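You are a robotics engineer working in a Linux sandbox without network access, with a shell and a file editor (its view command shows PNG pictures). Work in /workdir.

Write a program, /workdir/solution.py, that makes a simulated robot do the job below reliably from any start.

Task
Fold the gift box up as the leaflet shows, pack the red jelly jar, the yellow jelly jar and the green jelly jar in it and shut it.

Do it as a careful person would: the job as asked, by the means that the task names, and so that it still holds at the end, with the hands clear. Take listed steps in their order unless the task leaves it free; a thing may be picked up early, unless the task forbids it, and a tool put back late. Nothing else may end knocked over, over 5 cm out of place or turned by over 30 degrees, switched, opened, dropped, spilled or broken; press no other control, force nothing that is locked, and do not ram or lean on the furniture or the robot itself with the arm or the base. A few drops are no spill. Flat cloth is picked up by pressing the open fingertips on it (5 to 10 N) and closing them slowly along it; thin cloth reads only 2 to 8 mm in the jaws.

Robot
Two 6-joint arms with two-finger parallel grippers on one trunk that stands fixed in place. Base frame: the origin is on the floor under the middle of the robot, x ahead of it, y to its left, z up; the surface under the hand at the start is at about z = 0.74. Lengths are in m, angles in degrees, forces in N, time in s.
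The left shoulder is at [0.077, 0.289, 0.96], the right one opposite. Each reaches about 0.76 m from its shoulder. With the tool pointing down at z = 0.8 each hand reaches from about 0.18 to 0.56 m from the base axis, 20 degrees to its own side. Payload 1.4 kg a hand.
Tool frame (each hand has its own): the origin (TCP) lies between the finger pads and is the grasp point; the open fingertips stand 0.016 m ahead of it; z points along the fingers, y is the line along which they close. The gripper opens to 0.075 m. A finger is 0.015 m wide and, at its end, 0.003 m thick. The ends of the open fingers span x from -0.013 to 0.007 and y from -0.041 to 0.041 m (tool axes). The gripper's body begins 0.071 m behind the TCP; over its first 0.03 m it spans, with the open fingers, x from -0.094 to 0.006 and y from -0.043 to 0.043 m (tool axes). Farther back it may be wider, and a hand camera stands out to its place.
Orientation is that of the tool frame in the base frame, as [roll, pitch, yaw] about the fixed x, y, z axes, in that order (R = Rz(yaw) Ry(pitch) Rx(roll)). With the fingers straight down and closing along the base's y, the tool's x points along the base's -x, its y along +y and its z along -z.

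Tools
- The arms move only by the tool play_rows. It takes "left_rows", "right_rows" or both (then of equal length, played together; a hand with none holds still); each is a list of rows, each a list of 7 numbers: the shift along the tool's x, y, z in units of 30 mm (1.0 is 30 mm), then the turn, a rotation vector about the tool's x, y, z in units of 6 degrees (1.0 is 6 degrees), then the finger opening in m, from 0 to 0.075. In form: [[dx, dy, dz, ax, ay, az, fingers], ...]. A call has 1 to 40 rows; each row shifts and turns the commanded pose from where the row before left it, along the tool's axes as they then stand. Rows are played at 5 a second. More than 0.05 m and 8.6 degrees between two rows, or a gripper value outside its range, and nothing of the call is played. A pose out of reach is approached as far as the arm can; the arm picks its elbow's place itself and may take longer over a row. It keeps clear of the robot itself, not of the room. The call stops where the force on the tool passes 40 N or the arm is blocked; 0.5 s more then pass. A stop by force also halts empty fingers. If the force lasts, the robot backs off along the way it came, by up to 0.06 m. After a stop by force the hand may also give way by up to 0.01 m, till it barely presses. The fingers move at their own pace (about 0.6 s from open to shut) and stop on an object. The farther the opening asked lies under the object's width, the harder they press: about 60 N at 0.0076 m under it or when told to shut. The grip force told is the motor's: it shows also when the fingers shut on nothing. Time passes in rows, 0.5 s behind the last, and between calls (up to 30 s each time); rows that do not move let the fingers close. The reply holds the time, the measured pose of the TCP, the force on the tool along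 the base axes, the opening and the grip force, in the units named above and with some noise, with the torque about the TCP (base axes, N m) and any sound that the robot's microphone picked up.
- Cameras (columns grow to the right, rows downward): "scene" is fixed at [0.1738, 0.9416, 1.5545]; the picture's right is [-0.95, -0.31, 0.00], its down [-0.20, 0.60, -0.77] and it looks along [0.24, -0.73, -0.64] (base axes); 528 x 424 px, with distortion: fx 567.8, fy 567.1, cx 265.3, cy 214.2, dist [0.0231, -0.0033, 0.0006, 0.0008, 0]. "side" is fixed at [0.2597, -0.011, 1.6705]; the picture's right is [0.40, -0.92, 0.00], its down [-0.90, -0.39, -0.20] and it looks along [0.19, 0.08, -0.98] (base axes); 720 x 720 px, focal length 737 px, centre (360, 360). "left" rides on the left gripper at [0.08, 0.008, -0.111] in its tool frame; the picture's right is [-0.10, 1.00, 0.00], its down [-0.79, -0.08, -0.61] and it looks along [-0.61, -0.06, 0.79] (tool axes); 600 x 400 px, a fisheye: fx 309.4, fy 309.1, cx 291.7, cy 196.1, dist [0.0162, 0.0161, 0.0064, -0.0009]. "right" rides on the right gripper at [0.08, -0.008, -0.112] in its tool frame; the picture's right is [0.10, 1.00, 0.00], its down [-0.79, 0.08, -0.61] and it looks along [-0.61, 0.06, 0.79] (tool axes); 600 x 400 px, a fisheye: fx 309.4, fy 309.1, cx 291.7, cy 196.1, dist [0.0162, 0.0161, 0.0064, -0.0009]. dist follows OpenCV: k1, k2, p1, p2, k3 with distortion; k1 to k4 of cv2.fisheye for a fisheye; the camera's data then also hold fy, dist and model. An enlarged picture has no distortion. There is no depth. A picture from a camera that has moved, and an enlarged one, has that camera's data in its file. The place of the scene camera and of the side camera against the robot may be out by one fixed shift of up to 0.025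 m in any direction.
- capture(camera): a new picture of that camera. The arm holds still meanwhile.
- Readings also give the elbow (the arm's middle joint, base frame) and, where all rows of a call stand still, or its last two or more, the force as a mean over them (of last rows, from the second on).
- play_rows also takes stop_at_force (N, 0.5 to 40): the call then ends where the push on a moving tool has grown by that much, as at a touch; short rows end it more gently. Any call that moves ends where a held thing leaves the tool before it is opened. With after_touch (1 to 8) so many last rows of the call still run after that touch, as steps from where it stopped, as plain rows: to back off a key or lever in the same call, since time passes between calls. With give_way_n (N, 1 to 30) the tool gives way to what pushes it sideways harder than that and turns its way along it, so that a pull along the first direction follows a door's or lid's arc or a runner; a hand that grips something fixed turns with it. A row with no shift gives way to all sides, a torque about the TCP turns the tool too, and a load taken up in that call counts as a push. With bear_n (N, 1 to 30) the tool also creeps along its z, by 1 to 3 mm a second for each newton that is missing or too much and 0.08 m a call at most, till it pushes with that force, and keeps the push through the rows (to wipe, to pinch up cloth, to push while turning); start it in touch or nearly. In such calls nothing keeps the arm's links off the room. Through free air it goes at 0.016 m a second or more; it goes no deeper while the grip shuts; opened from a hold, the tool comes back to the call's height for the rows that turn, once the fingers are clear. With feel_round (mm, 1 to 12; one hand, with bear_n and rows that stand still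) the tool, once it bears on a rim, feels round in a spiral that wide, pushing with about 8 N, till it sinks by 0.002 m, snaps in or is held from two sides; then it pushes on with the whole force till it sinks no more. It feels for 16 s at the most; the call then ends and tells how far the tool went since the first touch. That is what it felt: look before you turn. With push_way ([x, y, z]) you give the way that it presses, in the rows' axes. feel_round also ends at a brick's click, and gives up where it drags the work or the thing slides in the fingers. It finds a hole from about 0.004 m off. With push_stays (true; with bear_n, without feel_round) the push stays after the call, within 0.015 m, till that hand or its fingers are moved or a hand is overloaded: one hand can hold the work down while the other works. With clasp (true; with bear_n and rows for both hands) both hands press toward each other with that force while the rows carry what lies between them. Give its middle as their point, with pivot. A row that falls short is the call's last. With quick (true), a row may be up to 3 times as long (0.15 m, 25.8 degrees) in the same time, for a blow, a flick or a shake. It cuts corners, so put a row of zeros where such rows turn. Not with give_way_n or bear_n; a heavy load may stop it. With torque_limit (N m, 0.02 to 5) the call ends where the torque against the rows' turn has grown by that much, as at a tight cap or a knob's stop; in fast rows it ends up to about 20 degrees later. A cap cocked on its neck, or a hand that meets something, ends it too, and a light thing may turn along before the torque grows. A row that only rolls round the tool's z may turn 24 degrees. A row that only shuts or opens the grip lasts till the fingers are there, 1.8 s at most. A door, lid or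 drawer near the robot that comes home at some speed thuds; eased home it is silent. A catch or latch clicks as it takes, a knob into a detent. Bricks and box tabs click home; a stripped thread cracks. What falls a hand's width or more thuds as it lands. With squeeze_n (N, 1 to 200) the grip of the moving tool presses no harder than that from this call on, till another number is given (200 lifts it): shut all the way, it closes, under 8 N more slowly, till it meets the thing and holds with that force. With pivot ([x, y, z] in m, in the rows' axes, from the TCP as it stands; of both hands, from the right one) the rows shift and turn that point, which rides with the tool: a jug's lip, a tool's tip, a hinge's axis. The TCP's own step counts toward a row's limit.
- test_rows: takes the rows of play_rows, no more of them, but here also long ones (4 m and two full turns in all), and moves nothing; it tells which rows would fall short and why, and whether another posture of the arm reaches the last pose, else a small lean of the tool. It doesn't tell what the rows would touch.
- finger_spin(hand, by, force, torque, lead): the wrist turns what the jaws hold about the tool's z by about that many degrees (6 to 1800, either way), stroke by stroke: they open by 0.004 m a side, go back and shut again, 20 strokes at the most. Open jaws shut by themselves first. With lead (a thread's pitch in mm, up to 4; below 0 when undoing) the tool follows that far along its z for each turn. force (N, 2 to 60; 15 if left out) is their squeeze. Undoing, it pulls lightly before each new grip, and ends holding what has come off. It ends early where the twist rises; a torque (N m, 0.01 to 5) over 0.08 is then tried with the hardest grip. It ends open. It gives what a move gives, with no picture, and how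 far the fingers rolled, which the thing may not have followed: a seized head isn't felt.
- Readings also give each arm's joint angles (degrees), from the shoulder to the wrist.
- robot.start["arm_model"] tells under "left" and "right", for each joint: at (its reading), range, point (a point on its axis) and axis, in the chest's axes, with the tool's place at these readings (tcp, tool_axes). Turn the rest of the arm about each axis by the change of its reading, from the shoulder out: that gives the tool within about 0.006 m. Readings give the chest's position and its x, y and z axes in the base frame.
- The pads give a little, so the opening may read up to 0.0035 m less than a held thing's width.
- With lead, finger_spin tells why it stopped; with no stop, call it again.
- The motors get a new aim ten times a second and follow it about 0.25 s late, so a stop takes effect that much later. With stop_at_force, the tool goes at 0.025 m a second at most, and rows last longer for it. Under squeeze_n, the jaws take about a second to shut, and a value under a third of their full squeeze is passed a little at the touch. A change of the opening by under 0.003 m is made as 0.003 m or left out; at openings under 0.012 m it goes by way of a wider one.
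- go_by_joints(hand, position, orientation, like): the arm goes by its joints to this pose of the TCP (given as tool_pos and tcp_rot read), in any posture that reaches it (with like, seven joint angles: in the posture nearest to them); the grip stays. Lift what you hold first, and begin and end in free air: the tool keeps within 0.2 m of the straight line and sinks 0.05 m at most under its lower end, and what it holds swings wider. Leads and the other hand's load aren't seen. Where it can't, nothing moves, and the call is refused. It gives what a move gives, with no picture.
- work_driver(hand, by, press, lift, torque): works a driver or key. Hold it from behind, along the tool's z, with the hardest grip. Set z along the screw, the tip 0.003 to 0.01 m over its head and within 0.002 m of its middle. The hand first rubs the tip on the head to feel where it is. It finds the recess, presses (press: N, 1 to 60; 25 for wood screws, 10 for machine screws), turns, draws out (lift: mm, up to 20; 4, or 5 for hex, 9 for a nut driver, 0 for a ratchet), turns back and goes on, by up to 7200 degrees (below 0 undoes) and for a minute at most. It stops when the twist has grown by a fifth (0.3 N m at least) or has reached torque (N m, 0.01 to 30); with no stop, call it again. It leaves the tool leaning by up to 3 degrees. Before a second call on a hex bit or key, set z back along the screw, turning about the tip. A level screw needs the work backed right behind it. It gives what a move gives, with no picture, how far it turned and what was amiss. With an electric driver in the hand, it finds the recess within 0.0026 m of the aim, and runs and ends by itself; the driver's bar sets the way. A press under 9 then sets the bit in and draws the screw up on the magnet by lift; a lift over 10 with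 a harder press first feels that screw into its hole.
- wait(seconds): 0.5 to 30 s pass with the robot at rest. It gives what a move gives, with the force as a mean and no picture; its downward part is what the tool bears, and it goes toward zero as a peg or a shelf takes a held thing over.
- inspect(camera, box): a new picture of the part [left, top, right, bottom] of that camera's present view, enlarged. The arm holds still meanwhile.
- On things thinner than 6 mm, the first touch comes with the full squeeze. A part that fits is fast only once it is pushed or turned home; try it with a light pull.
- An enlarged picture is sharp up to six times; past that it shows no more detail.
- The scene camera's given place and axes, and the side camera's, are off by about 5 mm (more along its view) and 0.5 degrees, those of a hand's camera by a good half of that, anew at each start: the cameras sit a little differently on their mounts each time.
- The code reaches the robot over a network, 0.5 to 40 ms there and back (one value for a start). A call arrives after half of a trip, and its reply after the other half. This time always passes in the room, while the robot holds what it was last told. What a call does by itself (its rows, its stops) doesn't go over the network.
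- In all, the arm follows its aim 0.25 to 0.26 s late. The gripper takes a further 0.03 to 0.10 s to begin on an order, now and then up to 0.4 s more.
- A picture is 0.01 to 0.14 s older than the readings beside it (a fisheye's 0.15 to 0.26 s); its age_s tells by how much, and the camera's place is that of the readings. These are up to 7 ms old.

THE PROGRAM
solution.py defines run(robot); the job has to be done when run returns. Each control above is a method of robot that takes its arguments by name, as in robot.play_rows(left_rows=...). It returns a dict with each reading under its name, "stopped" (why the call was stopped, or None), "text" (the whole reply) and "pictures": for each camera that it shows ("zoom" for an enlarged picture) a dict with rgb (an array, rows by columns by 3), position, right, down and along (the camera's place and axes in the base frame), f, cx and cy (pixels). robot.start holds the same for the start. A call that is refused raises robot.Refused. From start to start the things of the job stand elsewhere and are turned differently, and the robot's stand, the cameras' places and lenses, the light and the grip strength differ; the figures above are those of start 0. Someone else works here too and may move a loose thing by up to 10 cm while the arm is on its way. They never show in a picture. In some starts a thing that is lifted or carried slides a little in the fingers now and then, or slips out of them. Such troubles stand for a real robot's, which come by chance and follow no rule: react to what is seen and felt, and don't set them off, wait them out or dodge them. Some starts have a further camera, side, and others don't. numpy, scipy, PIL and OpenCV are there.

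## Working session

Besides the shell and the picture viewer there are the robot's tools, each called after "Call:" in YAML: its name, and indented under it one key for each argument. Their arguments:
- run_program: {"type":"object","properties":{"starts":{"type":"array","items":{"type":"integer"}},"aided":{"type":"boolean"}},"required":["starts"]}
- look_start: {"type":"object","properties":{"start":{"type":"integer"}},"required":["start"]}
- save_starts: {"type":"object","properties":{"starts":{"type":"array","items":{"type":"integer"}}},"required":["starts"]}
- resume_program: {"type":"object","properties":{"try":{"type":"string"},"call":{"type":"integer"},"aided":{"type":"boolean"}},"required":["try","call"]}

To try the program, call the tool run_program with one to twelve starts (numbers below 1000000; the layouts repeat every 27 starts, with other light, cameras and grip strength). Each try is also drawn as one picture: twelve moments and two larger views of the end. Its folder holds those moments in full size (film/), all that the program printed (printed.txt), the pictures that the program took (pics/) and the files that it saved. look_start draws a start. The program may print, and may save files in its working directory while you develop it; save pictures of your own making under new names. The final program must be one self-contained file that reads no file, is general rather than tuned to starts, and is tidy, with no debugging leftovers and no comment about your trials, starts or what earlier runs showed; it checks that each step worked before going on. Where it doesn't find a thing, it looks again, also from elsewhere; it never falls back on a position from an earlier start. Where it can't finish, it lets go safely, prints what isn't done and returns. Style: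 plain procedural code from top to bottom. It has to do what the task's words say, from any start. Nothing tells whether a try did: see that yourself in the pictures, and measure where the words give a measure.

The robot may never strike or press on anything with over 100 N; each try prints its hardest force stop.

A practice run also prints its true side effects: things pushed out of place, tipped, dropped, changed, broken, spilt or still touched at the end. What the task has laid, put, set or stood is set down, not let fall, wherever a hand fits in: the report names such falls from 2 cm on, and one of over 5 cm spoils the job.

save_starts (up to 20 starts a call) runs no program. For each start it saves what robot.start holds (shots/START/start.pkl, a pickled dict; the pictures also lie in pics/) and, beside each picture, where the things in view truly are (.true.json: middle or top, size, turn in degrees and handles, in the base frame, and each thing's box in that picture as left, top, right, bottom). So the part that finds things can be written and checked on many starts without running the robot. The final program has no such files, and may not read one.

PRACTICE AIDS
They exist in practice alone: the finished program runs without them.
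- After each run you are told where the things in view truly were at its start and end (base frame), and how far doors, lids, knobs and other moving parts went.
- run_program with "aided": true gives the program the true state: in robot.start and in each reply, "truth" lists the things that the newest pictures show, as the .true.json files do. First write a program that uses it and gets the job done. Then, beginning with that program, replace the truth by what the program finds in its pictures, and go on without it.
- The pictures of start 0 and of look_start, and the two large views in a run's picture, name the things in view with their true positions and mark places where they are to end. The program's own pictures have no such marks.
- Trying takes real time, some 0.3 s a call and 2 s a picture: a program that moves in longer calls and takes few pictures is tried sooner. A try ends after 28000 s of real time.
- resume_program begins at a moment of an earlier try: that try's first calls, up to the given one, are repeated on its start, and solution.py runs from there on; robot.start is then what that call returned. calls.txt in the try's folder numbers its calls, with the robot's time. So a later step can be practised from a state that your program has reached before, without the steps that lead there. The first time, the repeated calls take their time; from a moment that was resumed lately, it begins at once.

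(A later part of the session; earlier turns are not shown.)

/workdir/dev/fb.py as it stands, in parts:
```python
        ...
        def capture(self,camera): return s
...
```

Call:
run_program:
  starts: [1,6,7,10]
  aided: true

```text
start 1: the program ran to its end; ended at 892 s after 513 calls; force stops 1, the hardest at 40 N; side effects: none; picture: runs/095_start1/film.png
truly, at the start (base frame, m): gift box middle [0.377, 0.115, 0.741], turned -95.0 degrees; red jelly jar middle [0.525, -0.103, 0.761], turned 81.0 degrees; gift box inside top [0.381, 0.115, 0.742], turned -95.0 degrees; yellow jelly jar middle [0.586, -0.174, 0.761], turned -56.0 degrees; green jelly jar middle [0.445, -0.146, 0.761], turned 115.0 degrees; gift box front wall middle [0.298, 0.122, 0.741], turned to -0.0 degrees (shut 90.0, open 0.0); gift box right inner wall middle [0.363, -0.066, 0.741], turned to -0.0 degrees (shut 90.0, open 0.0); gift box left front ear middle [0.308, 0.232, 0.741], turned to -0.0 degrees (shut 90.0, open 0.0); gift box right wall top middle [0.365, -0.035, 0.741], turned to -0.0 degrees (shut 90.0, open 0.0); gift box left outer wall middle [0.387, 0.235, 0.741], turned to -0.0 degrees (shut 90.0, open 0.0); gift box left wall top middle [0.389, 0.266, 0.741], turned to -0.0 degrees (shut 90.0, open 0.0); gift box right outer wall middle [0.368, -0.004, 0.741], turned to -0.0 degrees (shut 90.0, open 0.0); gift box right front ear middle [0.29, 0.011, 0.741], turned to -0.0 degrees (shut 90.0, open 0.0); gift box back wall middle [0.457, 0.109, 0.741], turned to -0.0 degrees (shut 90.0, open 0.0); gift box left inner wall middle [0.391, 0.297, 0.741], turned to -0.0 degrees (shut 90.0, open 0.0); gift box left back ear middle [0.464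, 0.22, 0.741], turned to 0.0 degrees (shut 90.0, open 0.0)
truly, at the end (base frame, m): gift box middle [0.423, 0.043, 0.741], turned -89.0 degrees; red jelly jar middle [0.594, -0.118, 0.761], turned 123.0 degrees; gift box inside top [0.427, 0.043, 0.742], turned -89.0 degrees; yellow jelly jar middle [0.586, -0.174, 0.761], turned -56.0 degrees; green jelly jar middle [0.517, -0.185, 0.761], turned 107.0 degrees; gift box left lid wing middle [0.473, 0.148, 0.85], turned to 1.2 degrees (shut 90.0, open 0.0); gift box left wall top middle [0.421, 0.132, 0.799], turned to 89.1 degrees (shut 90.0, open 0.0); gift box left front ear middle [0.393, 0.131, 0.768], turned to 89.4 degrees (shut 90.0, open 0.0); gift box left outer wall middle [0.421, 0.134, 0.77], turned to 89.5 degrees (shut 90.0, open 0.0); gift box left inner wall middle [0.421, 0.129, 0.771], turned to 90.2 degrees (shut 90.0, open 0.0); gift box left back ear middle [0.45, 0.132, 0.769], turned to 89.4 degrees (shut 90.0, open 0.0); gift box tuck flap middle [0.471, 0.044, 0.924], turned to 15.5 degrees (shut 90.0, open 0.0); gift box right lid wing middle [0.478, -0.06, 0.85], turned to 0.3 degrees (shut 90.0, open 0.0); gift box right wall top middle [0.425, -0.046, 0.799], turned to 92.8 degrees (shut 90.0, open 0.0); gift box front wall middle [0.372, 0.042, 0.77], turned to 90.0 degrees (shut 90.0, open 0.0); gift box right front ear middle [0.397, -0.046, 0.768], turned to 89.4 degrees (shut 90.0, open 0.0)
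truly, parts that move: gift box front wall turns from 90 (shut) to 0 (open) degrees: -0 at the start, -0 to 146.6 on the way, 90 at the end; gift box right inner wall turns from 90 (shut) to 0 (open) degrees: -0 at the start, -0.1 to 106.8 on the way, 86.5 at the end; gift box left front ear turns from 90 (shut) to 0 (open) degrees: -0 at the start, -20.5 to 166 on the way, 89.4 at the end; gift box right wall top turns from 90 (shut) to 0 (open) degrees: -0 at the start, -0 to 100.7 on the way, 92.8 at the end; gift box left outer wall turns from 90 (shut) to 0 (open) degrees: -0 at the start, -0.2 to 90.3 on the way, 89.5 at the end; gift box left wall top turns from 90 (shut) to 0 (open) degrees: -0 at the start, -0 to 99.7 on the way, 89.1 at the end; gift box right outer wall turns from 90 (shut) to 0 (open) degrees: -0 at the start, -2.1 to 90 on the way, 89.5 at the end; gift box right front ear turns from 90 (shut) to 0 (open) degrees: -0 at the start, -20.5 to 151.5 on the way, 89.4 at the end
de:1351/clinch:1363 ['heard: click']
#30 roll_side fr=90 outer-=90 top-=89 inner-=90 | c [420.  40.] -89.2 |  | err [-0.4  0.3] 0.0  sh 0.98 
      @462 t836
      roll_side:1323/hold_front:1236  | c [420.  40.] -89.3 l F[ 0.  0. -0.] o40.0
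      hold_front:1237/hover:328  | c [420.  40.] -89.3 l F[0. 1. 0.] o40.0
      hold_front:1237/hover:329  | c [420.  40.] -89.3 l F[0. 0. 0.] o40.0
      roll_side:1323/hold_front:1238  | c [420.  40.] -89.3 l F[-1.  1.  1.] o40.0
      roll_side:1323/hold_front:1239  | c [422.  40.] -89.4 l F[0. 0. 1.] o1.5
      roll_side:1951/roll_side:1345  | c [423.  45.] -89.0 TILT 3 l F[ 1. -1. -1.] o1.5
      roll_side:1346/hover:328 outer+=14 | c [423.  45.] -88.5 TILT 3 r F[ 1. -1.  0.] o0.0
      roll_side:1346/hover:329 outer+=0 | c [423.  45.] -88.4 TILT 3 r F[-1. -0.  0.] o0.0
      roll_side:1951/roll_side:1347  | c [424.  46.] -88.9 TILT 3 r F[ 0. -3.  0.] o0.0
      roll_side:1951/roll_side:1348 outer+=7 top+=6 inner+=6 | c [422.  45.] -88.8 TILT 1 r F[ 1. -2. -0.] o0.0 l F[-1.  2.  4.] o1.5
      roll_side:1951/roll_side:1349 frE+=88 outer+=76 top+=25 | c [426.  44.] -88.7 TILT 1 r F[-1. -1.  1.] o0.0
      roll_side:1951/roll_side:1350 bkE+=89 outer+=89 top+=101 inner+=63 | c [425.  42.] -88.7 TILT 1 r F[-0.  3.  1.] o18.9
      roll_side:1351/clinch:1360 top+=74 inner+=107 | c [425.  41.] -88.6 r F[-1.  1.  2.] o5.7
      roll_side:1351/clinch:1361  | c [425.  41.] -88.6 r F[-1.  2.  2.] o6.2
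   ! 491 close_sides:1754/roll_side:1951/roll_side:1351/clinch:1363 ['heard: click']
      roll_side:1351/clinch:1363 top+=94 inner+=87 | c [425.  41.] -88.9 TILT 1 r F[ 2. -2. 19.] o6.4
      roll_side:1351/clinch:1366  | c [426.  41.] -88.8 r F[ 1.  1. -2.] o6.4
      roll_side:1351/clinch:1367  | c [425.  42.] -88.7 r F[ 1. -0. -1.] o30.4
      clinch:1368/withdraw:300  | c [424.  42.] -89.0 r F[ 0.  0. -1.] o30.4
      roll_side:1951/roll_side:1352  | c [424.  42.] -88.9 r F[ 1. -0. -0.] o30.4
      roll_side:1353/release_front:1248  | c [424.  43.] -88.8 l F[1. 1. 0.] o34.5
      roll_side:1353/release_front:1249  | c [424.  43.] -88.8 l F[-0.  0. -1.] o34.5
      release_front:1250/withdraw:300  | c [424.  43.] -88.8 l F[ 1.  0. -0.] o34.5
      look:783/watch:773  | c [424.  43.] -88.7 l F[1. 0. 0.] o75.0 r F[0. 1. 1.] o75.0
      watch:776/park:350  | c [424.  43.] -88.8 l F[1. 0. 1.] o0.0 r F[1. 0. 1.] o0.0
#31 roll_side  | c [424.  43.] -88.8 | inner+=89 | err [-0.3 -1. ] -0.3 frE+-12 top+-4 sh 0.97 
      @513 t892

start 6: the program ran to its end; ended at 867 s after 506 calls; force stops 0; side effects: none; picture: runs/095_start6/film.png
truly, at the start (base frame, m): gift box middle [0.412, 0.061, 0.741], turned -83.0 degrees; red jelly jar middle [0.427, -0.188, 0.761], turned 118.0 degrees; gift box inside top [0.416, 0.061, 0.742], turned -83.0 degrees; yellow jelly jar middle [0.366, -0.116, 0.761], turned 71.0 degrees; green jelly jar middle [0.601, -0.216, 0.761], turned -92.0 degrees; gift box front wall middle [0.333, 0.05, 0.741], turned to -0.0 degrees (shut 90.0, open 0.0); gift box left front ear middle [0.32, 0.16, 0.741], turned to -0.0 degrees (shut 90.0, open 0.0); gift box right inner wall middle [0.436, -0.12, 0.741], turned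 to -0.0 degrees (shut 90.0, open 0.0); gift box left outer wall middle [0.397, 0.179, 0.741], turned to 0.0 degrees (shut 90.0, open 0.0); gift box right wall top middle [0.432, -0.09, 0.741], turned to -0.0 degrees (shut 90.0, open 0.0); gift box left wall top middle [0.393, 0.211, 0.741], turned to -0.0 degrees (shut 90.0, open 0.0); gift box right front ear middle [0.349, -0.059, 0.741], turned to -0.0 degrees (shut 90.0, open 0.0); gift box right outer wall middle [0.428, -0.058, 0.741], turned to 0.0 degrees (shut 90.0, open 0.0); gift box left inner wall middle [0.389, 0.241, 0.741], turned to -0.0 degrees (shut 90.0, open 0.0); gift box back wall middle [0.492, 0.071, 0.741], turned to 0.0 degrees (shut 90.0, open 0.0); gift box left back ear middle [0.476, 0.18, 0.741], turned to -0.0 degrees (shut 90.0, open 0.0)
truly, at the end (base frame, m): gift box middle [0.42, 0.038, 0.741], turned -89.0 degrees; red jelly jar middle [0.512, -0.184, 0.761], turned 115.0 degrees; gift box inside top [0.424, 0.038, 0.742], turned -89.0 degrees; yellow jelly jar middle [0.589, -0.117, 0.761], turned 44.0 degrees; green jelly jar middle [0.572, -0.182, 0.761], turned -88.0 degrees; gift box left lid wing middle [0.471, 0.142, 0.85], turned to 1.3 degrees (shut 90.0, open 0.0); gift box left wall top middle [0.419, 0.126, 0.799], turned to 93.7 degrees (shut 90.0, open 0.0); gift box left front ear middle [0.39, 0.126, 0.768], turned to 89.4 degrees (shut 90.0, open 0.0); gift box left outer wall middle [0.419, 0.129, 0.77], turned to 89.5 degrees (shut 90.0, open 0.0); gift box left inner wall middle [0.419, 0.124, 0.77], turned to 85.6 degrees (shut 90.0, open 0.0); cross bar middle [0.458, 0.639, 0.748], turned 0.0 degrees; gift box left back ear middle [0.448, 0.127, 0.769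], turned to 89.4 degrees (shut 90.0, open 0.0); gift box right lid wing middle [0.473, -0.066, 0.85], turned to 3.8 degrees (shut 90.0, open 0.0); gift box tuck flap middle [0.467, 0.038, 0.924], turned to 14.1 degrees (shut 90.0, open 0.0); gift box right wall top middle [0.422, -0.051, 0.799], turned to 89.5 degrees (shut 90.0, open 0.0); gift box front wall middle [0.369, 0.037, 0.77], turned to 90.0 degrees (shut 90.0, open 0.0)
truly, parts that move: gift box front wall turns from 90 (shut) to 0 (open) degrees: -0 at the start, -0 to 147.5 on the way, 90 at the end; gift box left front ear turns from 90 (shut) to 0 (open) degrees: -0 at the start, -23.1 to 166.5 on the way, 89.4 at the end; gift box right inner wall turns from 90 (shut) to 0 (open) degrees: -0 at the start, -0 to 107.4 on the way, 89.8 at the end; gift box left outer wall turns from 90 (shut) to 0 (open) degrees: 0 at the start, -0.3 to 90 on the way, 89.5 at the end; gift box right wall top turns from 90 (shut) to 0 (open) degrees: -0 at the start, -0 to 100.6 on the way, 89.5 at the end; gift box left wall top turns from 90 (shut) to 0 (open) degrees: -0 at the start, -0.1 to 97 on the way, 93.7 at the end; gift box right front ear turns from 90 (shut) to 0 (open) degrees: -0 at the start, -23.1 to 166.6 on the way, 89.4 at the end; gift box right outer wall turns from 90 (shut) to 0 (open) degrees: 0 at the start, -1.8 to 90.2 on the way, 89.5 at the end
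l_side:1951/roll_side:1351/clinch:1363 ['heard: click']
#28 roll_side fr=91 bkE-=89 outer-=90 top-=94 inner-=86 | c [421.  36.] -89.7 |  | err [0.8 1.9] -0.1 tuck+5 wing+-4 top--4 sh 0.97 
      @455 t813
      roll_side:1323/hold_front:1236 bk=88 | c [421.  36.] -89.7 l F[0. 0. 0.] o40.2
      hold_front:1237/hover:328  | c [421.  37.] -89.7 l F[ 1. -0.  0.] o40.2
      hold_front:1237/hover:329  | c [421.  37.] -89.7 l F[-1.  2.  1.] o40.2
      roll_side:1323/hold_front:1238  | c [421.  37.] -89.7 l F[-0. -0.  1.] o40.2
      roll_side:1323/hold_front:1239  | c [421.  36.] -89.7 l F[-0.  0.  0.] o1.6
      roll_side:1951/roll_side:1345  | c [422.  42.] -89.0 TILT 3 l F[ 2.  0. -0.] o1.6
      roll_side:1346/hover:328  | c [423.  42.] -88.4 TILT 3 r F[0. 1. 2.] o0.0
      roll_side:1346/hover:329  | c [423.  42.] -88.4 TILT 3 r F[-0.  1.  1.] o0.0
      roll_side:1951/roll_side:1347  | c [423.  46.] -88.4 TILT 2 r F[ 1. -2. -1.] o0.0
      roll_side:1951/roll_side:1348 outer+=7 top+=7 inner+=6 | c [422.  41.] -89.1 r F[ 2. -1. -1.] o0.0 l F[-0.  3.  3.] o1.6
      roll_side:1951/roll_side:1349 outer+=85 | c [422.  40.] -88.9 r F[-1. -1.  0.] o0.0
      roll_side:1951/roll_side:1350 bkE+=89 outer+=89 top+=101 inner+=63 | c [423.  39.] -89.0 r F[-1.  2.  2.] o19.6
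      roll_side:1351/clinch:1360 top+=73 inner+=107 | c [423.  38.] -89.0 r F[0. 1. 6.] o5.8
      roll_side:1351/clinch:1361  | c [423.  38.] -89.0 r F[0. 2. 6.] o6.1
   ! 484 close_sides:1754/roll_side:1951/roll_side:1351/clinch:1363 ['heard: click']
      roll_side:1351/clinch:1363 top+=90 inner+=90 | c [423.  38.] -89.2 r F[ 1. -1. 22.] o6.2
      roll_side:1351/clinch:1366  | c [425.  39.] -89.0 r F[1. 0. 0.] o6.2
      roll_side:1351/clinch:1367  | c [425.  39.] -88.9 r F[-0. -0. -0.] o30.2
      clinch:1368/withdraw:300 lid=4 | c [424.  39.] -88.9 r F[1. 1. 0.] o30.2
      roll_side:1951/roll_side:1352 lid=0 | c [424.  39.] -89.0 r F[ 0.  0. -0.] o30.2
      roll_side:1353/release_front:1248  | c [424.  39.] -89.1 l F[ 0. -0. -0.] o34.6
      roll_side:1353/release_front:1249  | c [424.  39.] -89.1 l F[ 1.  0. -2.] o34.6
      release_front:1250/withdraw:300  | c [423.  39.] -89.0 l F[-0.  0. -0.] o34.6
      look:783/watch:773  | c [424.  39.] -89.1 l F[ 0. -1.  0.] o74.6 r F[2. 0. 1.] o75.0
      watch:776/park:350  | c [423.  39.] -89.0 l F[ 0. -0. -0.] o0.0 r F[ 0. -0.  0.] o0.0
#29 roll_side  | c [423.  39.] -89.0 |  | err [1.8 1. ] -0.3 tuck+5 wing+-4 top--4 sh 0.98 
      @506 t867

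start 7: the program ran to its end; ended at 797 s after 455 calls; force stops 0; side effects: none; picture: runs/095_start7/film.png
truly, at the start (base frame, m): gift box middle [0.503, 0.073, 0.741], turned 0.0 degrees; red jelly jar middle [0.437, -0.158, 0.761], turned -177.0 degrees; gift box inside top [0.503, 0.077, 0.742], turned 0.0 degrees; yellow jelly jar middle [0.372, -0.193, 0.761], turned -75.0 degrees; green jelly jar middle [0.565, -0.156, 0.761], turned 11.0 degrees; gift box left inner wall middle [0.321, 0.073, 0.741], turned to -0.0 degrees (shut 90.0, open 0.0); gift box left wall top middle [0.352, 0.073, 0.741], turned to -0.0 degrees (shut 90.0, open 0.0); gift box left outer wall middle [0.383, 0.073, 0.741], turned to 0.0 degrees (shut 90.0, open 0.0); gift box left back ear middle [0.393, 0.151, 0.741], turned to -0.0 degrees (shut 90.0, open 0.0); gift box left front ear middle [0.392, -0.005, 0.741], turned to -0.0 degrees (shut 90.0, open 0.0); gift box left lid wing middle [0.4, 0.233, 0.741], turned to -0.0 degrees (shut 90.0, open 0.0); gift box front wall middle [0.503, -0.007, 0.741], turned to -0.0 degrees (shut 90.0, open 0.0); gift box back wall middle [0.503, 0.153, 0.741], turned to 0.0 degrees (shut 90.0, open 0.0); gift box lid middle [0.504, 0.232, 0.741], turned to -0.0 degrees (shut 90.0, open 0.0); gift box tuck flap middle [0.504, 0.307, 0.741], turned to 0.0 degrees (shut 90.0, open 0.0); gift box right front ear middle [0.614, -0.006, 0.741], turned to -0.0 degrees (shut 90.0, open 0.0)
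truly, at the end (base frame, m): gift box middle [0.429, 0.043, 0.741], turned -89.0 degrees; red jelly jar middle [0.517, -0.19, 0.761], turned 177.0 degrees; gift box inside top [0.433, 0.043, 0.742], turned -89.0 degrees; yellow jelly jar middle [0.594, -0.119, 0.761], turned -91.0 degrees; green jelly jar middle [0.581, -0.19, 0.761], turned 7.0 degrees; gift box left lid wing middle [0.481, 0.147, 0.85], turned to 1.3 degrees (shut 90.0, open 0.0); gift box left wall top middle [0.428, 0.132, 0.799], turned to 89.2 degrees (shut 90.0, open 0.0); gift box left front ear middle [0.4, 0.131, 0.768], turned to 89.4 degrees (shut 90.0, open 0.0); gift box left outer wall middle [0.428, 0.134, 0.77], turned to 89.5 degrees (shut 90.0, open 0.0); gift box left inner wall middle [0.428, 0.129, 0.771], turned to 90.1 degrees (shut 90.0, open 0.0); gift box left back ear middle [0.458, 0.132, 0.769], turned to 89.4 degrees (shut 90.0, open 0.0); cross bar middle [0.408, 0.689, 0.748], turned 0.0 degrees; gift box tuck flap middle [0.478, 0.043, 0.924], turned to 14.6 degrees (shut 90.0, open 0.0); gift box right lid wing middle [0.482, -0.061, 0.85], turned to 3.5 degrees (shut 90.0, open 0.0); gift box right wall top middle [0.43, -0.046, 0.799], turned to 90.0 degrees (shut 90.0, open 0.0); gift box front wall middle [0.378, 0.042, 0.77], turned to 89.9 degrees (shut 90.0, open 0.0)
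truly, parts that move: gift box left inner wall turns from 90 (shut) to 0 (open) degrees: -0 at the start, -0 to 108.7 on the way, 90.1 at the end; gift box left wall top turns from 90 (shut) to 0 (open) degrees: -0 at the start, -0 to 92.1 on the way, 89.2 at the end; gift box left outer wall turns from 90 (shut) to 0 (open) degrees: 0 at the start, 0 to 89.9 on the way, 89.5 at the end; gift box left back ear turns from 90 (shut) to 0 (open) degrees: -0 at the start, -8.9 to 172 on the way, 89.4 at the end; gift box left front ear turns from 90 (shut) to 0 (open) degrees: -0 at the start, -22 to 165.6 on the way, 89.4 at the end; gift box left lid wing turns from 90 (shut) to 0 (open) degrees: -0 at the start, -0 to 4.2 on the way, 1.3 at the end; gift box front wall turns from 90 (shut) to 0 (open) degrees: -0 at the start, -0 to 147.2 on the way, 89.9 at the end; gift box back wall turns from 90 (shut) to 0 (open) degrees: 0 at the start, -0.3 to 145 on the way, 89.3 at the end
ll_side:1351/clinch:1363 ['heard: click']
#27 roll_side fr=90 frE-=89 outer-=90 top-=89 inner-=90 | c [423.  46.] -89.4 |  | err [-0.2  0.8] 0.4 tuck+4 bkE++3 wing+-4 sh 0.98 
      @404 t743
      roll_side:1323/hold_front:1236  | c [423.  46.] -89.3 l F[-2. -1. -0.] o39.7
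      hold_front:1237/hover:328  | c [423.  46.] -89.4 l F[0. 0. 1.] o39.7
      hold_front:1237/hover:329  | c [423.  46.] -89.4 l F[0. 1. 1.] o39.7
      roll_side:1323/hold_front:1238  | c [423.  46.] -89.4 l F[-0. -0.  1.] o39.7
      roll_side:1323/hold_front:1239 bk=88 | c [425.  45.] -89.9 l F[0. 0. 1.] o1.6
      roll_side:1951/roll_side:1345  | c [426.  52.] -89.1 TILT 3 l F[ 1.  1. -0.] o1.6
      roll_side:1346/hover:328  | c [427.  51.] -88.6 TILT 3 r F[1. 0. 1.] o0.0
      roll_side:1346/hover:329  | c [427.  51.] -88.6 TILT 3 r F[-0. -0.  0.] o0.0
      roll_side:1951/roll_side:1347  | c [427.  54.] -88.5 TILT 3 r F[-1. -2.  0.] o0.0
      roll_side:1951/roll_side:1348 outer+=7 top+=6 inner+=6 | c [426.  50.] -89.0 r F[ 1. -2. -1.] o0.0 l F[-1.  3.  2.] o1.6
      roll_side:1951/roll_side:1349 frE+=89 outer+=78 top+=22 | c [429.  49.] -88.8 r F[-1. -1.  1.] o0.0
      roll_side:1951/roll_side:1350 bkE+=89 outer+=89 top+=101 inner+=63 | c [429.  47.] -88.8 r F[-0.  3.  4.] o18.9
      roll_side:1351/clinch:1360 top+=72 inner+=109 | c [429.  47.] -88.9 r F[2. 2. 5.] o5.8
      roll_side:1351/clinch:1361  | c [429.  47.] -88.9 r F[-1.  1.  3.] o6.1
   ! 433 close_sides:1754/roll_side:1951/roll_side:1351/clinch:1363 ['heard: click']
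      roll_side:1351/clinch:1363 top+=91 inner+=90 | c [429.  47.] -89.0 r F[ 2. -1. 22.] o6.4
      roll_side:1351/clinch:1366  | c [430.  46.] -88.8 r F[-2. -3. -2.] o6.1
      roll_side:1351/clinch:1367  | c [429.  47.] -89.0 r F[ 0. -2.  0.] o30.1
      clinch:1368/withdraw:300  | c [428.  47.] -89.1 r F[ 2.  0. -1.] o30.1
      roll_side:1951/roll_side:1352  | c [428.  47.] -89.2 r F[ 1.  1. -0.] o30.1
      roll_side:1353/release_front:1248  | c [428.  47.] -89.1 l F[-1.  1.  0.] o34.6
      roll_side:1353/release_front:1249  | c [428.  47.] -89.1 l F[-0.  1. -1.] o34.6
      release_front:1250/withdraw:300  | c [428.  47.] -89.1 l F[-0. -1.  0.] o34.6
      look:783/watch:773  | c [427.  47.] -89.0 l F[ 1. -0.  1.] o74.6 r F[ 0.  1. -1.] o74.9
      watch:776/park:350  | c [428.  47.] -89.1 l F[-1. -0. -0.] o0.0 r F[ 2. -0.  1.] o0.0
#28 roll_side  | c [428.  47.] -89.1 |  | err [ 0.5 -0.6] 0.2 tuck+4 frE+-8 wing+-4 sh 0.98 
      @455 t797

start 10: the program ran to its end; ended at 900 s after 525 calls; force stops 0; side effects: none; picture: runs/095_start10/film.png
truly, at the start (base frame, m): gift box middle [0.501, 0.097, 0.741], turned -130.0 degrees; red jelly jar middle [0.408, -0.158, 0.761], turned -5.0 degrees; gift box inside top [0.504, 0.094, 0.742], turned -130.0 degrees; yellow jelly jar middle [0.517, -0.159, 0.761], turned -148.0 degrees; green jelly jar middle [0.659, -0.159, 0.761], turned -140.0 degrees; gift box right front ear middle [0.369, 0.062, 0.741], turned to -0.0 degrees (shut 90.0, open 0.0); gift box front wall middle [0.44, 0.148, 0.741], turned to -0.0 degrees (shut 90.0, open 0.0); gift box right outer wall middle [0.423, 0.005, 0.741], turned to 0.0 degrees (shut 90.0, open 0.0); gift box right wall top middle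 [0.403, -0.019, 0.741], turned to -0.0 degrees (shut 90.0, open 0.0); gift box right inner wall middle [0.383, -0.043, 0.741], turned to -0.0 degrees (shut 90.0, open 0.0); gift box left front ear middle [0.512, 0.232, 0.741], turned to -0.0 degrees (shut 90.0, open 0.0); gift box right back ear middle [0.489, -0.039, 0.741], turned to -0.0 degrees (shut 90.0, open 0.0); gift box back wall middle [0.562, 0.045, 0.741], turned to 0.0 degrees (shut 90.0, open 0.0); gift box left outer wall middle [0.578, 0.188, 0.741], turned to 0.0 degrees (shut 90.0, open 0.0); gift box left wall top middle [0.598, 0.212, 0.741], turned to -0.0 degrees (shut 90.0, open 0.0); gift box left inner wall middle [0.618, 0.236, 0.741], turned to -0.0 degrees (shut 90.0, open 0.0)
truly, at the end (base frame, m): gift box middle [0.427, 0.037, 0.741], turned -90.0 degrees; red jelly jar middle [0.593, -0.116, 0.761], turned -23.0 degrees; gift box inside top [0.431, 0.037, 0.742], turned -90.0 degrees; yellow jelly jar middle [0.515, -0.182, 0.761], turned -151.0 degrees; green jelly jar middle [0.577, -0.18, 0.761], turned -170.0 degrees; gift box left lid wing middle [0.479, 0.141, 0.85], turned to 1.2 degrees (shut 90.0, open 0.0); gift box left wall top middle [0.427, 0.126, 0.799], turned to 94.8 degrees (shut 90.0, open 0.0); gift box left front ear middle [0.398, 0.125, 0.769], turned to 89.4 degrees (shut 90.0, open 0.0); gift box left outer wall middle [0.427, 0.128, 0.77], turned to 89.5 degrees (shut 90.0, open 0.0); gift box left inner wall middle [0.427, 0.123, 0.77], turned to 84.5 degrees (shut 90.0, open 0.0); gift box left back ear middle [0.456, 0.125, 0.769], turned to 89.4 degrees (shut 90.0, open 0.0); gift box right lid wing middle [0.476, -0.067, 0.85], turned to 6.5 degrees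 (shut 90.0, open 0.0); gift box right wall top middle [0.426, -0.052, 0.799], turned to 92.8 degrees (shut 90.0, open 0.0); gift box tuck flap middle [0.473, 0.037, 0.924], turned to 14.6 degrees (shut 90.0, open 0.0); gift box right front ear middle [0.397, -0.052, 0.769], turned to 89.4 degrees (shut 90.0, open 0.0); gift box right outer wall middle [0.426, -0.054, 0.77], turned to 89.5 degrees (shut 90.0, open 0.0)
truly, parts that move: gift box right front ear turns from 90 (shut) to 0 (open) degrees: -0 at the start, -16.3 to 163.6 on the way, 89.4 at the end; gift box front wall turns from 90 (shut) to 0 (open) degrees: -0 at the start, -0 to 145.4 on the way, 89.5 at the end; gift box right outer wall turns from 90 (shut) to 0 (open) degrees: 0 at the start, -2 to 90 on the way, 89.5 at the end; gift box right wall top turns from 90 (shut) to 0 (open) degrees: -0 at the start, -0 to 100.7 on the way, 92.8 at the end; gift box right inner wall turns from 90 (shut) to 0 (open) degrees: -0 at the start, -0.1 to 106.6 on the way, 86.5 at the end; gift box left front ear turns from 90 (shut) to 0 (open) degrees: -0 at the start, -16.3 to 167.6 on the way, 89.4 at the end; gift box right back ear turns from 90 (shut) to 0 (open) degrees: -0 at the start, -11.8 to 165.5 on the way, 89.4 at the end; gift box back wall turns from 90 (shut) to 0 (open) degrees: 0 at the start, -1.2 to 146.4 on the way, 89.3 at the end
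ck']
#30 roll_side fr=90 bk=88 bkE-=89 outer-=90 top-=95 inner-=84 | c [425.  34.] -90.5 |  | err [-0.5  1.8] -0.3 wing+-6 top--6 inner-+5 sh 0.94 
      @474 t845
      roll_side:1323/hold_front:1236  | c [425.  34.] -90.5 l F[-1.  0.  0.] o40.1
      hold_front:1237/hover:328  | c [425.  34.] -90.5 l F[-0. -0.  2.] o40.1
      hold_front:1237/hover:329  | c [425.  34.] -90.5 l F[-0.  0.  0.] o40.1
      roll_side:1323/hold_front:1238  | c [425.  34.] -90.5 l F[-1. -1.  0.] o40.1
      roll_side:1323/hold_front:1239  | c [423.  34.] -91.4 l F[-1. -0.  1.] o1.4
      roll_side:1951/roll_side:1345  | c [424.  39.] -90.6 TILT 3 l F[ 1. -0. -1.] o1.4
      roll_side:1346/hover:328  | c [425.  38.] -90.3 TILT 3 r F[-0.  0.  1.] o0.0
      roll_side:1346/hover:329  | c [425.  38.] -90.3 TILT 3 r F[-1.  0.  1.] o0.0
      roll_side:1951/roll_side:1347 lid=4 | c [424.  42.] -90.2 TILT 2 r F[ 1. -2.  0.] o0.0
      roll_side:1951/roll_side:1348 outer+=6 top+=6 inner+=6 | c [424.  38.] -90.5 r F[ 0. -2. -0.] o0.0 l F[0. 4. 5.] o1.7
      roll_side:1951/roll_side:1349 lid=-1 frE+=89 outer+=84 top+=9 | c [426.  37.] -90.2 r F[-1. -0.  0.] o0.0
      roll_side:1951/roll_side:1350 bkE+=89 outer+=89 top+=101 inner+=63 | c [426.  35.] -90.3 r F[0. 4. 3.] o19.7
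      roll_side:1351/clinch:1360 top+=74 inner+=107 | c [427.  35.] -90.2 r F[-2.  2.  1.] o5.8
      roll_side:1351/clinch:1361  | c [427.  35.] -90.3 r F[1. 2. 3.] o6.0
   ! 503 close_sides:1754/roll_side:1951/roll_side:1351/clinch:1363 ['heard: click']
      roll_side:1351/clinch:1363 top+=94 inner+=87 | c [427.  35.] -90.3 r F[ 1. -1. 17.] o6.2
      roll_side:1351/clinch:1366  | c [427.  34.] -90.3 r F[-2.  1.  0.] o6.2
      roll_side:1351/clinch:1367  | c [427.  34.] -90.3 r F[-1. -0.  0.] o30.2
      clinch:1368/withdraw:300 bk=90 | c [427.  34.] -90.4 r F[ 1. -0. -1.] o30.2
      roll_side:1951/roll_side:1352  | c [427.  35.] -90.2 r F[ 1. -0.  0.] o30.2
      roll_side:1353/release_front:1248  | c [427.  35.] -90.2 l F[-1.  0.  1.] o34.6
      roll_side:1353/release_front:1249  | c [427.  35.] -90.3 l F[ 1. -0. -0.] o34.6
      release_front:1250/withdraw:300  | c [427.  35.] -90.3 l F[ 0. -0. -1.] o34.6
      look:783/watch:773  | c [427.  35.] -90.4 l F[ 1. -0.  1.] o74.9 r F[2. 1. 0.] o74.9
      watch:776/park:350  | c [427.  35.] -90.3 l F[ 0.  1. -1.] o0.0 r F[1. 0. 1.] o0.0
#31 roll_side  | c [427.  35.] -90.3 |  | err [-0.3  1.1] -0.4 frE+-9 wing+-6 top+-6 top--6 inner-+5 sh 0.97 
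      @525 t900
```

```bash
cd /workdir && cat > dev/peek.py <<'EOF'
import numpy as np, cv2
def run(robot):
    s=robot.start
    print(s['text'][-400:] if 0 else {k:s[k] for k in ('right_tool_pos','right_opening','right_ft_force','left_tool_pos','left_opening')})
    r=robot.inspect(camera='scene',box=[190,120,370,280]); cv2.imwrite('v_scene.jpg',r['pictures']['zoom']['rgb'][...,::-1])
    T={}
    for cam in ('scene','right','left'):
        r=robot.capture(camera=cam); cv2.imwrite('w_%s.jpg'%cam,r['pictures'][cam]['rgb'][...,::-1])
        t=r['truth']; t=t['things'] if isinstance(t,dict) else t
        T.update({x['name'].replace('gift box ',''):x for x in t})
    print({k:round(v['now']) for k,v in T.items() if 'now' in v}, T['gift box']['centre'],T['gift box']['yaw'],T['gift box'].get('tilt'))
EOF
cp dev/peek.py solution.py
```

```text
(no output)
```

Call:
resume_program:
  try: "094_start1"
  call: 408
  aided: true

```text
start 1: the program ran to its end; ended at 760 s after 4 calls; force stops 0; side effects: gift front is still touched; gift right inner is still touched; picture: runs/096_start1/film.png
truly, at the start (base frame, m): gift box middle [0.377, 0.115, 0.741], turned -95.0 degrees; red jelly jar middle [0.525, -0.103, 0.761], turned 81.0 degrees; gift box inside top [0.381, 0.115, 0.742], turned -95.0 degrees; yellow jelly jar middle [0.586, -0.174, 0.761], turned -56.0 degrees; green jelly jar middle [0.445, -0.146, 0.761], turned 115.0 degrees; gift box front wall middle [0.298, 0.122, 0.741], turned to -0.0 degrees (shut 90.0, open 0.0); gift box right inner wall middle [0.363, -0.066, 0.741], turned to -0.0 degrees (shut 90.0, open 0.0); gift box left front ear middle [0.308, 0.232, 0.741], turned to -0.0 degrees (shut 90.0,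 open 0.0); gift box right wall top middle [0.365, -0.035, 0.741], turned to -0.0 degrees (shut 90.0, open 0.0); gift box left outer wall middle [0.387, 0.235, 0.741], turned to -0.0 degrees (shut 90.0, open 0.0); gift box left wall top middle [0.389, 0.266, 0.741], turned to -0.0 degrees (shut 90.0, open 0.0); gift box right outer wall middle [0.368, -0.004, 0.741], turned to -0.0 degrees (shut 90.0, open 0.0); gift box right front ear middle [0.29, 0.011, 0.741], turned to -0.0 degrees (shut 90.0, open 0.0); gift box back wall middle [0.457, 0.109, 0.741], turned to -0.0 degrees (shut 90.0, open 0.0); gift box left inner wall middle [0.391, 0.297, 0.741], turned to -0.0 degrees (shut 90.0, open 0.0); gift box left back ear middle [0.464, 0.22, 0.741], turned to 0.0 degrees (shut 90.0, open 0.0)
truly, at the end (base frame, m): gift box middle [0.434, 0.047, 0.741], turned -88.0 degrees; red jelly jar middle [0.593, -0.115, 0.761], turned 48.0 degrees; gift box inside top [0.438, 0.047, 0.742], turned -88.0 degrees; yellow jelly jar middle [0.586, -0.174, 0.761], turned -56.0 degrees; green jelly jar middle [0.517, -0.182, 0.761], turned 108.0 degrees; gift box right front ear middle [0.409, -0.043, 0.768], turned to 89.4 degrees (shut 90.0, open 0.0); gift box right inner wall middle [0.437, -0.031, 0.771], turned to 63.2 degrees (shut 90.0, open 0.0); gift box right outer wall middle [0.438, -0.044, 0.77], turned to 89.3 degrees (shut 90.0, open 0.0); gift box right wall top middle [0.437, -0.042, 0.798], turned to 100.7 degrees (shut 90.0, open 0.0); gift box left front ear middle [0.402, 0.135, 0.768], turned to 89.4 degrees (shut 90.0, open 0.0); gift box left wall top middle [0.431, 0.136, 0.799], turned to 92.1 degrees (shut 90.0, open 0.0); gift box left inner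 wall middle [0.431, 0.133, 0.77], turned to 87.2 degrees (shut 90.0, open 0.0); gift box left outer wall middle [0.431, 0.138, 0.77], turned to 89.5 degrees (shut 90.0, open 0.0); gift box right back ear middle [0.467, -0.04, 0.769], turned to 89.4 degrees (shut 90.0, open 0.0); gift box front wall middle [0.383, 0.045, 0.77], turned to 89.7 degrees (shut 90.0, open 0.0); gift box left back ear middle [0.461, 0.137, 0.769], turned to 89.4 degrees (shut 90.0, open 0.0)
truly, parts that move: gift box front wall turns from 90 (shut) to 0 (open) degrees: -0 at the start, -0 to 146 on the way, 89.7 at the end; gift box right inner wall turns from 90 (shut) to 0 (open) degrees: -0 at the start, -0 to 63.2 on the way, 63.2 at the end; gift box left front ear turns from 90 (shut) to 0 (open) degrees: -0 at the start, -18.7 to 166.3 on the way, 89.4 at the end; gift box right wall top turns from 90 (shut) to 0 (open) degrees: -0 at the start, -0 to 100.7 on the way, 100.7 at the end; gift box left outer wall turns from 90 (shut) to 0 (open) degrees: -0 at the start, -0.1 to 90.3 on the way, 89.5 at the end; gift box left wall top turns from 90 (shut) to 0 (open) degrees: -0 at the start, -0 to 100.1 on the way, 92.1 at the end; gift box right outer wall turns from 90 (shut) to 0 (open) degrees: -0 at the start, -1.3 to 89.3 on the way, 89.3 at the end; gift box right front ear turns from 90 (shut) to 0 (open) degrees: -0 at the start, -18.7 to 157.9 on the way, 89.4 at the end
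{'right_tool_pos': [0.4066, -0.0449, 0.776], 'right_opening': 0.0196, 'right_ft_force': [-0.7, 4.7, 3.3], 'left_tool_pos': [0.3794, 0.1042, 0.797], 'left_opening': 0.0015}
{'right front ear': 89, 'right inner wall': 63, 'right outer wall': 89, 'right wall top': 101, 'left front ear': 89, 'left wall top': 92, 'left inner wall': 87, 'left outer wall': 90, 'right back ear': 89, 'front wall': 90, 'left back ear': 89} [0.434, 0.047, 0.741] -88.0 0
```

Call:
resume_program:
  try: "094_start1"
  call: 410
  aided: true

```text
start 1: the program ran to its end; ended at 764 s after 4 calls; force stops 0; side effects: gift front is still touched; gift right side is still touched; gift right inner is still touched; picture: runs/097_start1/film.png
truly, at the start (base frame, m): gift box middle [0.377, 0.115, 0.741], turned -95.0 degrees; red jelly jar middle [0.525, -0.103, 0.761], turned 81.0 degrees; gift box inside top [0.381, 0.115, 0.742], turned -95.0 degrees; yellow jelly jar middle [0.586, -0.174, 0.761], turned -56.0 degrees; green jelly jar middle [0.445, -0.146, 0.761], turned 115.0 degrees; gift box front wall middle [0.298, 0.122, 0.741], turned to -0.0 degrees (shut 90.0, open 0.0); gift box right inner wall middle [0.363, -0.066, 0.741], turned to -0.0 degrees (shut 90.0, open 0.0); gift box left front ear middle [0.308, 0.232, 0.741], turned to -0.0 degrees (shut 90.0, open 0.0); gift box right wall top middle [0.365, -0.035, 0.741], turned to -0.0 degrees (shut 90.0, open 0.0); gift box left outer wall middle [0.387, 0.235, 0.741], turned to -0.0 degrees (shut 90.0, open 0.0); gift box left wall top middle [0.389, 0.266, 0.741], turned to -0.0 degrees (shut 90.0, open 0.0); gift box right outer wall middle [0.368, -0.004, 0.741], turned to -0.0 degrees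 (shut 90.0, open 0.0); gift box right front ear middle [0.29, 0.011, 0.741], turned to -0.0 degrees (shut 90.0, open 0.0); gift box back wall middle [0.457, 0.109, 0.741], turned to -0.0 degrees (shut 90.0, open 0.0); gift box left inner wall middle [0.391, 0.297, 0.741], turned to -0.0 degrees (shut 90.0, open 0.0); gift box left back ear middle [0.464, 0.22, 0.741], turned to 0.0 degrees (shut 90.0, open 0.0)
truly, at the end (base frame, m): gift box middle [0.435, 0.047, 0.741], turned -88.0 degrees; red jelly jar middle [0.593, -0.115, 0.761], turned 48.0 degrees; gift box inside top [0.439, 0.047, 0.742], turned -88.0 degrees; yellow jelly jar middle [0.586, -0.174, 0.761], turned -56.0 degrees; green jelly jar middle [0.517, -0.182, 0.761], turned 108.0 degrees; gift box right front ear middle [0.409, -0.043, 0.768], turned to 89.4 degrees (shut 90.0, open 0.0); gift box right inner wall middle [0.437, -0.033, 0.771], turned to 73.7 degrees (shut 90.0, open 0.0); gift box right outer wall middle [0.438, -0.045, 0.77], turned to 89.2 degrees (shut 90.0, open 0.0); gift box right wall top middle [0.438, -0.043, 0.799], turned to 92.8 degrees (shut 90.0, open 0.0); gift box left wall top middle [0.431, 0.135, 0.799], turned to 92.1 degrees (shut 90.0, open 0.0); gift box left inner wall middle [0.431, 0.132, 0.77], turned to 87.2 degrees (shut 90.0, open 0.0); gift box left outer wall middle [0.431, 0.137, 0.77], turned to 89.5 degrees (shut 90.0, open 0.0); gift box right back ear middle [0.467, -0.041, 0.769], turned to 89.4 degrees (shut 90.0, open 0.0); gift box front wall middle [0.383, 0.045, 0.77], turned to 89.7 degrees (shut 90.0, open 0.0); gift box left back ear middle [0.461, 0.136, 0.769], turned to 89.4 degrees (shut 90.0, open 0.0); gift box right lid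 wing middle [0.49, -0.055, 0.85], turned to 13.6 degrees (shut 90.0, open 0.0)
truly, parts that move: gift box front wall turns from 90 (shut) to 0 (open) degrees: -0 at the start, -0 to 89.7 on the way, 89.7 at the end; gift box right inner wall turns from 90 (shut) to 0 (open) degrees: -0 at the start, -0 to 73.7 on the way, 73.7 at the end; gift box left front ear turns from 90 (shut) to 0 (open) degrees: -0 at the start, -0 to -0 on the way, -0 at the end; gift box right wall top turns from 90 (shut) to 0 (open) degrees: -0 at the start, -0 to 100.7 on the way, 92.8 at the end; gift box left outer wall turns from 90 (shut) to 0 (open) degrees: -0 at the start, -0 to 89.5 on the way, 89.5 at the end; gift box left wall top turns from 90 (shut) to 0 (open) degrees: -0 at the start, -0 to 92.1 on the way, 92.1 at the end; gift box right outer wall turns from 90 (shut) to 0 (open) degrees: -0 at the start, -0 to 89.3 on the way, 89.2 at the end; gift box right front ear turns from 90 (shut) to 0 (open) degrees: -0 at the start, -0 to 89.4 on the way, 89.4 at the end
{'right_tool_pos': [0.4069, -0.0447, 0.776], 'right_opening': 0.0147, 'right_ft_force': [-0.3, 2.8, 2.6], 'left_tool_pos': [0.3797, 0.1039, 0.7971], 'left_opening': 0.0015}
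{'right front ear': 89, 'right inner wall': 74, 'right outer wall': 89, 'right wall top': 93, 'left wall top': 92, 'left inner wall': 87, 'left outer wall': 90, 'right back ear': 89, 'front wall': 90, 'left back ear': 89, 'right lid wing': 14} [0.435, 0.047, 0.741] -88.0 0
```

```bash
cd /workdir && ls runs/097_start1 && python3 -c "
import cv2,numpy as np
a=[cv2.resize(cv2.imread('runs/%s_start1/%s.jpg'%(r,n)),(640,480)) for r in ('096','097') for n in ('v_scene','w_right')]
cv2.imwrite('/tmp/s.jpg',np.vstack([np.hstack(a[:2]),np.hstack(a[2:])]))"
```

```text
calls.txt
film
film.png
pics
printed.txt
solution.py
v_scene.jpg
w_left.jpg
w_right.jpg
w_scene.jpg
```

View /tmp/s.jpg

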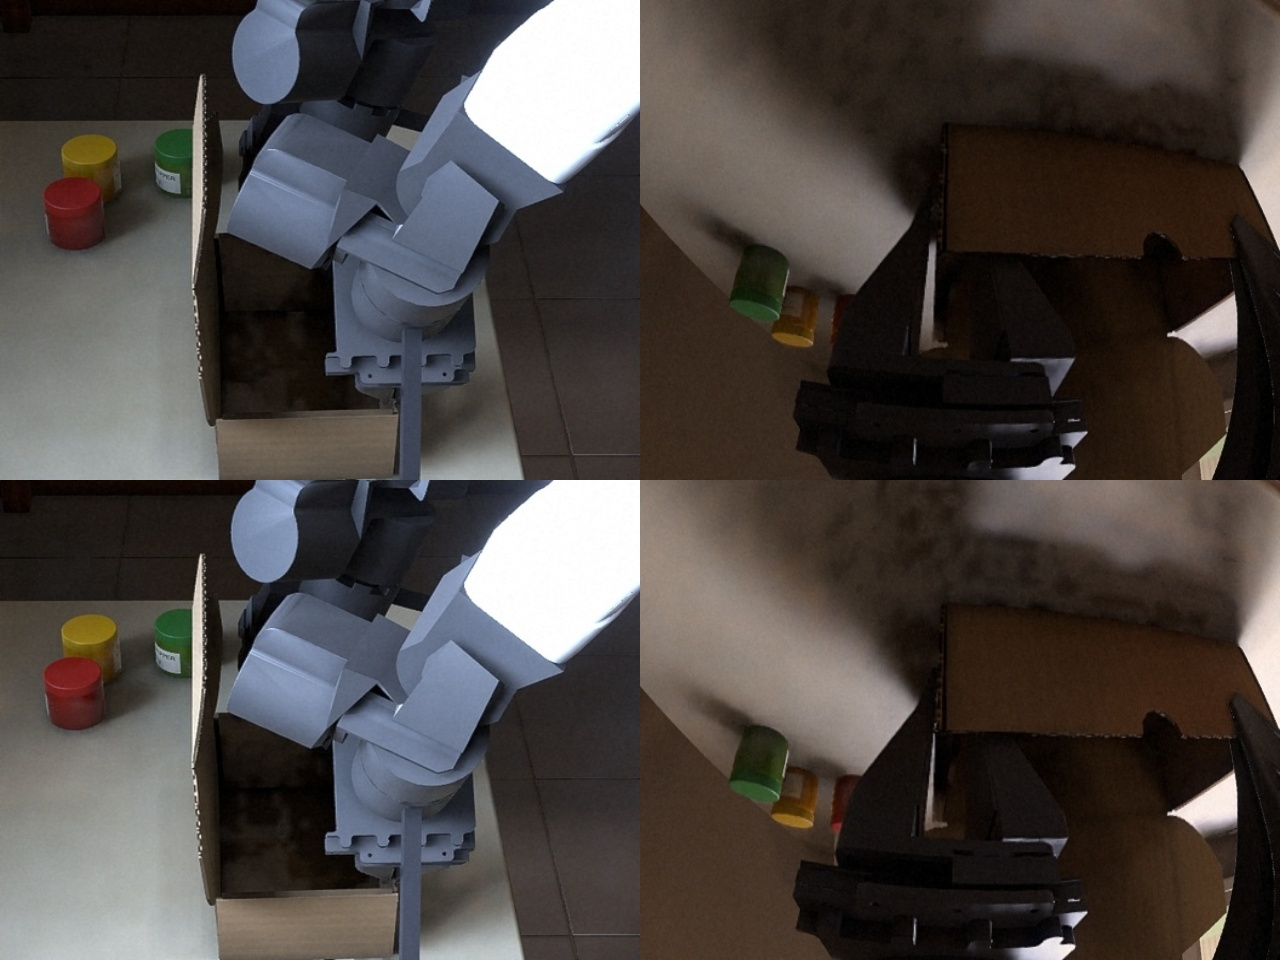

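```bash
cd /workdir && diff <(head -1790 runs/093_start3/solution.py) runs/094_start1/solution.py | head -30; for s in 6 7 10; do echo; echo start $s; python3 - <<EOF
L=[l.split() for l in open('runs/094_start$s/calls.txt')]
t=[float(l[1]) for l in L]
for i in range(1,len(L)):
    if 6.9<t[i]-t[i-1]<7.6 and t[i]>560: print(L[i][0],t[i],[round(t[j]-t[j-1],1) for j in range(i,min(i+9,len(L)))])
EOF
done; ls runs/095_start1 | head -50; grep -n "" runs/095_start1/calls.txt | sed -n 484,494p
```

```text
1787,1790d1786
< 
< # ================================================================ dev harness
< import pickle, os, glob, time, sys, traceback
< np.set_printoptions(precision=3,suppress=True,linewidth=170)

start 6
374 682.0 [7.2, 2.5, 1.4, 2.1, 1.1, 1.6, 1.3, 3.3, 1.6]
400 734.0 [7.2, 2.1, 1.3, 2.3, 0.9, 0.7, 1.6, 1.0, 1.7]
431 794.7 [7.2, 2.1, 1.3, 1.4, 0.7, 1.5, 1.0, 1.7, 0.7]
461 853.6 [7.1, 3.0, 1.3, 1.9, 0.8, 1.5, 1.2, 1.9, 0.7]
491 915.1 [7.2, 2.9, 1.4, 2.1, 0.9, 0.7, 1.6, 1.1, 1.7]

start 7
390 726.4 [7.2, 2.4, 1.3, 2.3, 1.1, 1.6, 1.3, 3.3, 1.5]
416 779.1 [7.2, 2.7, 1.3, 2.3, 1.5, 1.4, 2.3, 1.4, 3.3]
443 835.0 [7.1, 2.8, 1.3, 2.3, 1.5, 1.3, 1.6, 1.3, 3.3]
470 890.6 [7.2, 2.7, 1.3, 2.9, 1.5, 1.3, 1.5, 1.3, 3.4]
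497 947.1 [7.2, 2.7, 1.3, 2.3, 2.1, 1.3, 1.5, 1.3, 3.4]

start 10
399 729.5 [7.2, 2.4, 1.3, 2.2, 1.1, 1.6, 1.3, 3.4, 1.5]
425 781.4 [7.2, 2.3, 1.3, 2.4, 0.8, 0.8, 1.5, 1.0, 1.7]
456 842.3 [7.2, 2.2, 1.3, 1.4, 0.8, 1.5, 1.5, 1.7, 0.8]
486 919.8 [7.2, 2.9, 1.4, 2.0, 0.7, 1.6, 0.9, 1.8, 0.7]
516 997.2 [7.2, 3.0, 1.3, 1.9, 0.7, 1.6, 0.9, 1.7, 0.8]
cal_001.pkl
cal_002.pkl
cal_003.pkl
cal_004.pkl
cal_005.pkl
cal_006.pkl
cal_007.pkl
cal_008.pkl
cal_009.pkl
cal_010.pkl
cal_011.pkl
cal_012.pkl
cal_013.pkl
cal_014.pkl
cal_015.pkl
cal_016.pkl
cal_017.pkl
cal_018.pkl
cal_019.pkl
cal_020.pkl
cal_021.pkl
cal_022.pkl
cal_023.pkl
cal_024.pkl
cal_025.pkl
cal_026.pkl
cal_027.pkl
cal_028.pkl
calls.txt
film
film.png
pics
printed.txt
rec_001_box.pkl
rec_002_jar.pkl
rec_003_jar.pkl
rec_004_jar.pkl
rec_005_jar.pkl
rec_006_jar.pkl
rec_007_jar.pkl
rec_008_jar.pkl
rec_009_jar.pkl
rec_010_jar.pkl
rec_011_jar.pkl
rec_012_box.pkl
rec_013_box.pkl
rec_014_box.pkl
rec_015_box.pkl
rec_016_box.pkl
rec_017_box.pkl
484:484 858.4 s inspect
485:485 865.6 s play_rows
486:486 865.7 s inspect
487:487 868.2 s play_rows
488:488 868.3 s inspect
489:489 869.6 s play_rows
490:490 869.7 s inspect
491:491 872.1 s play_rows
492:492 872.1 s inspect
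493:493 873.4 s play_rows
494:494 873.4 s inspect
```

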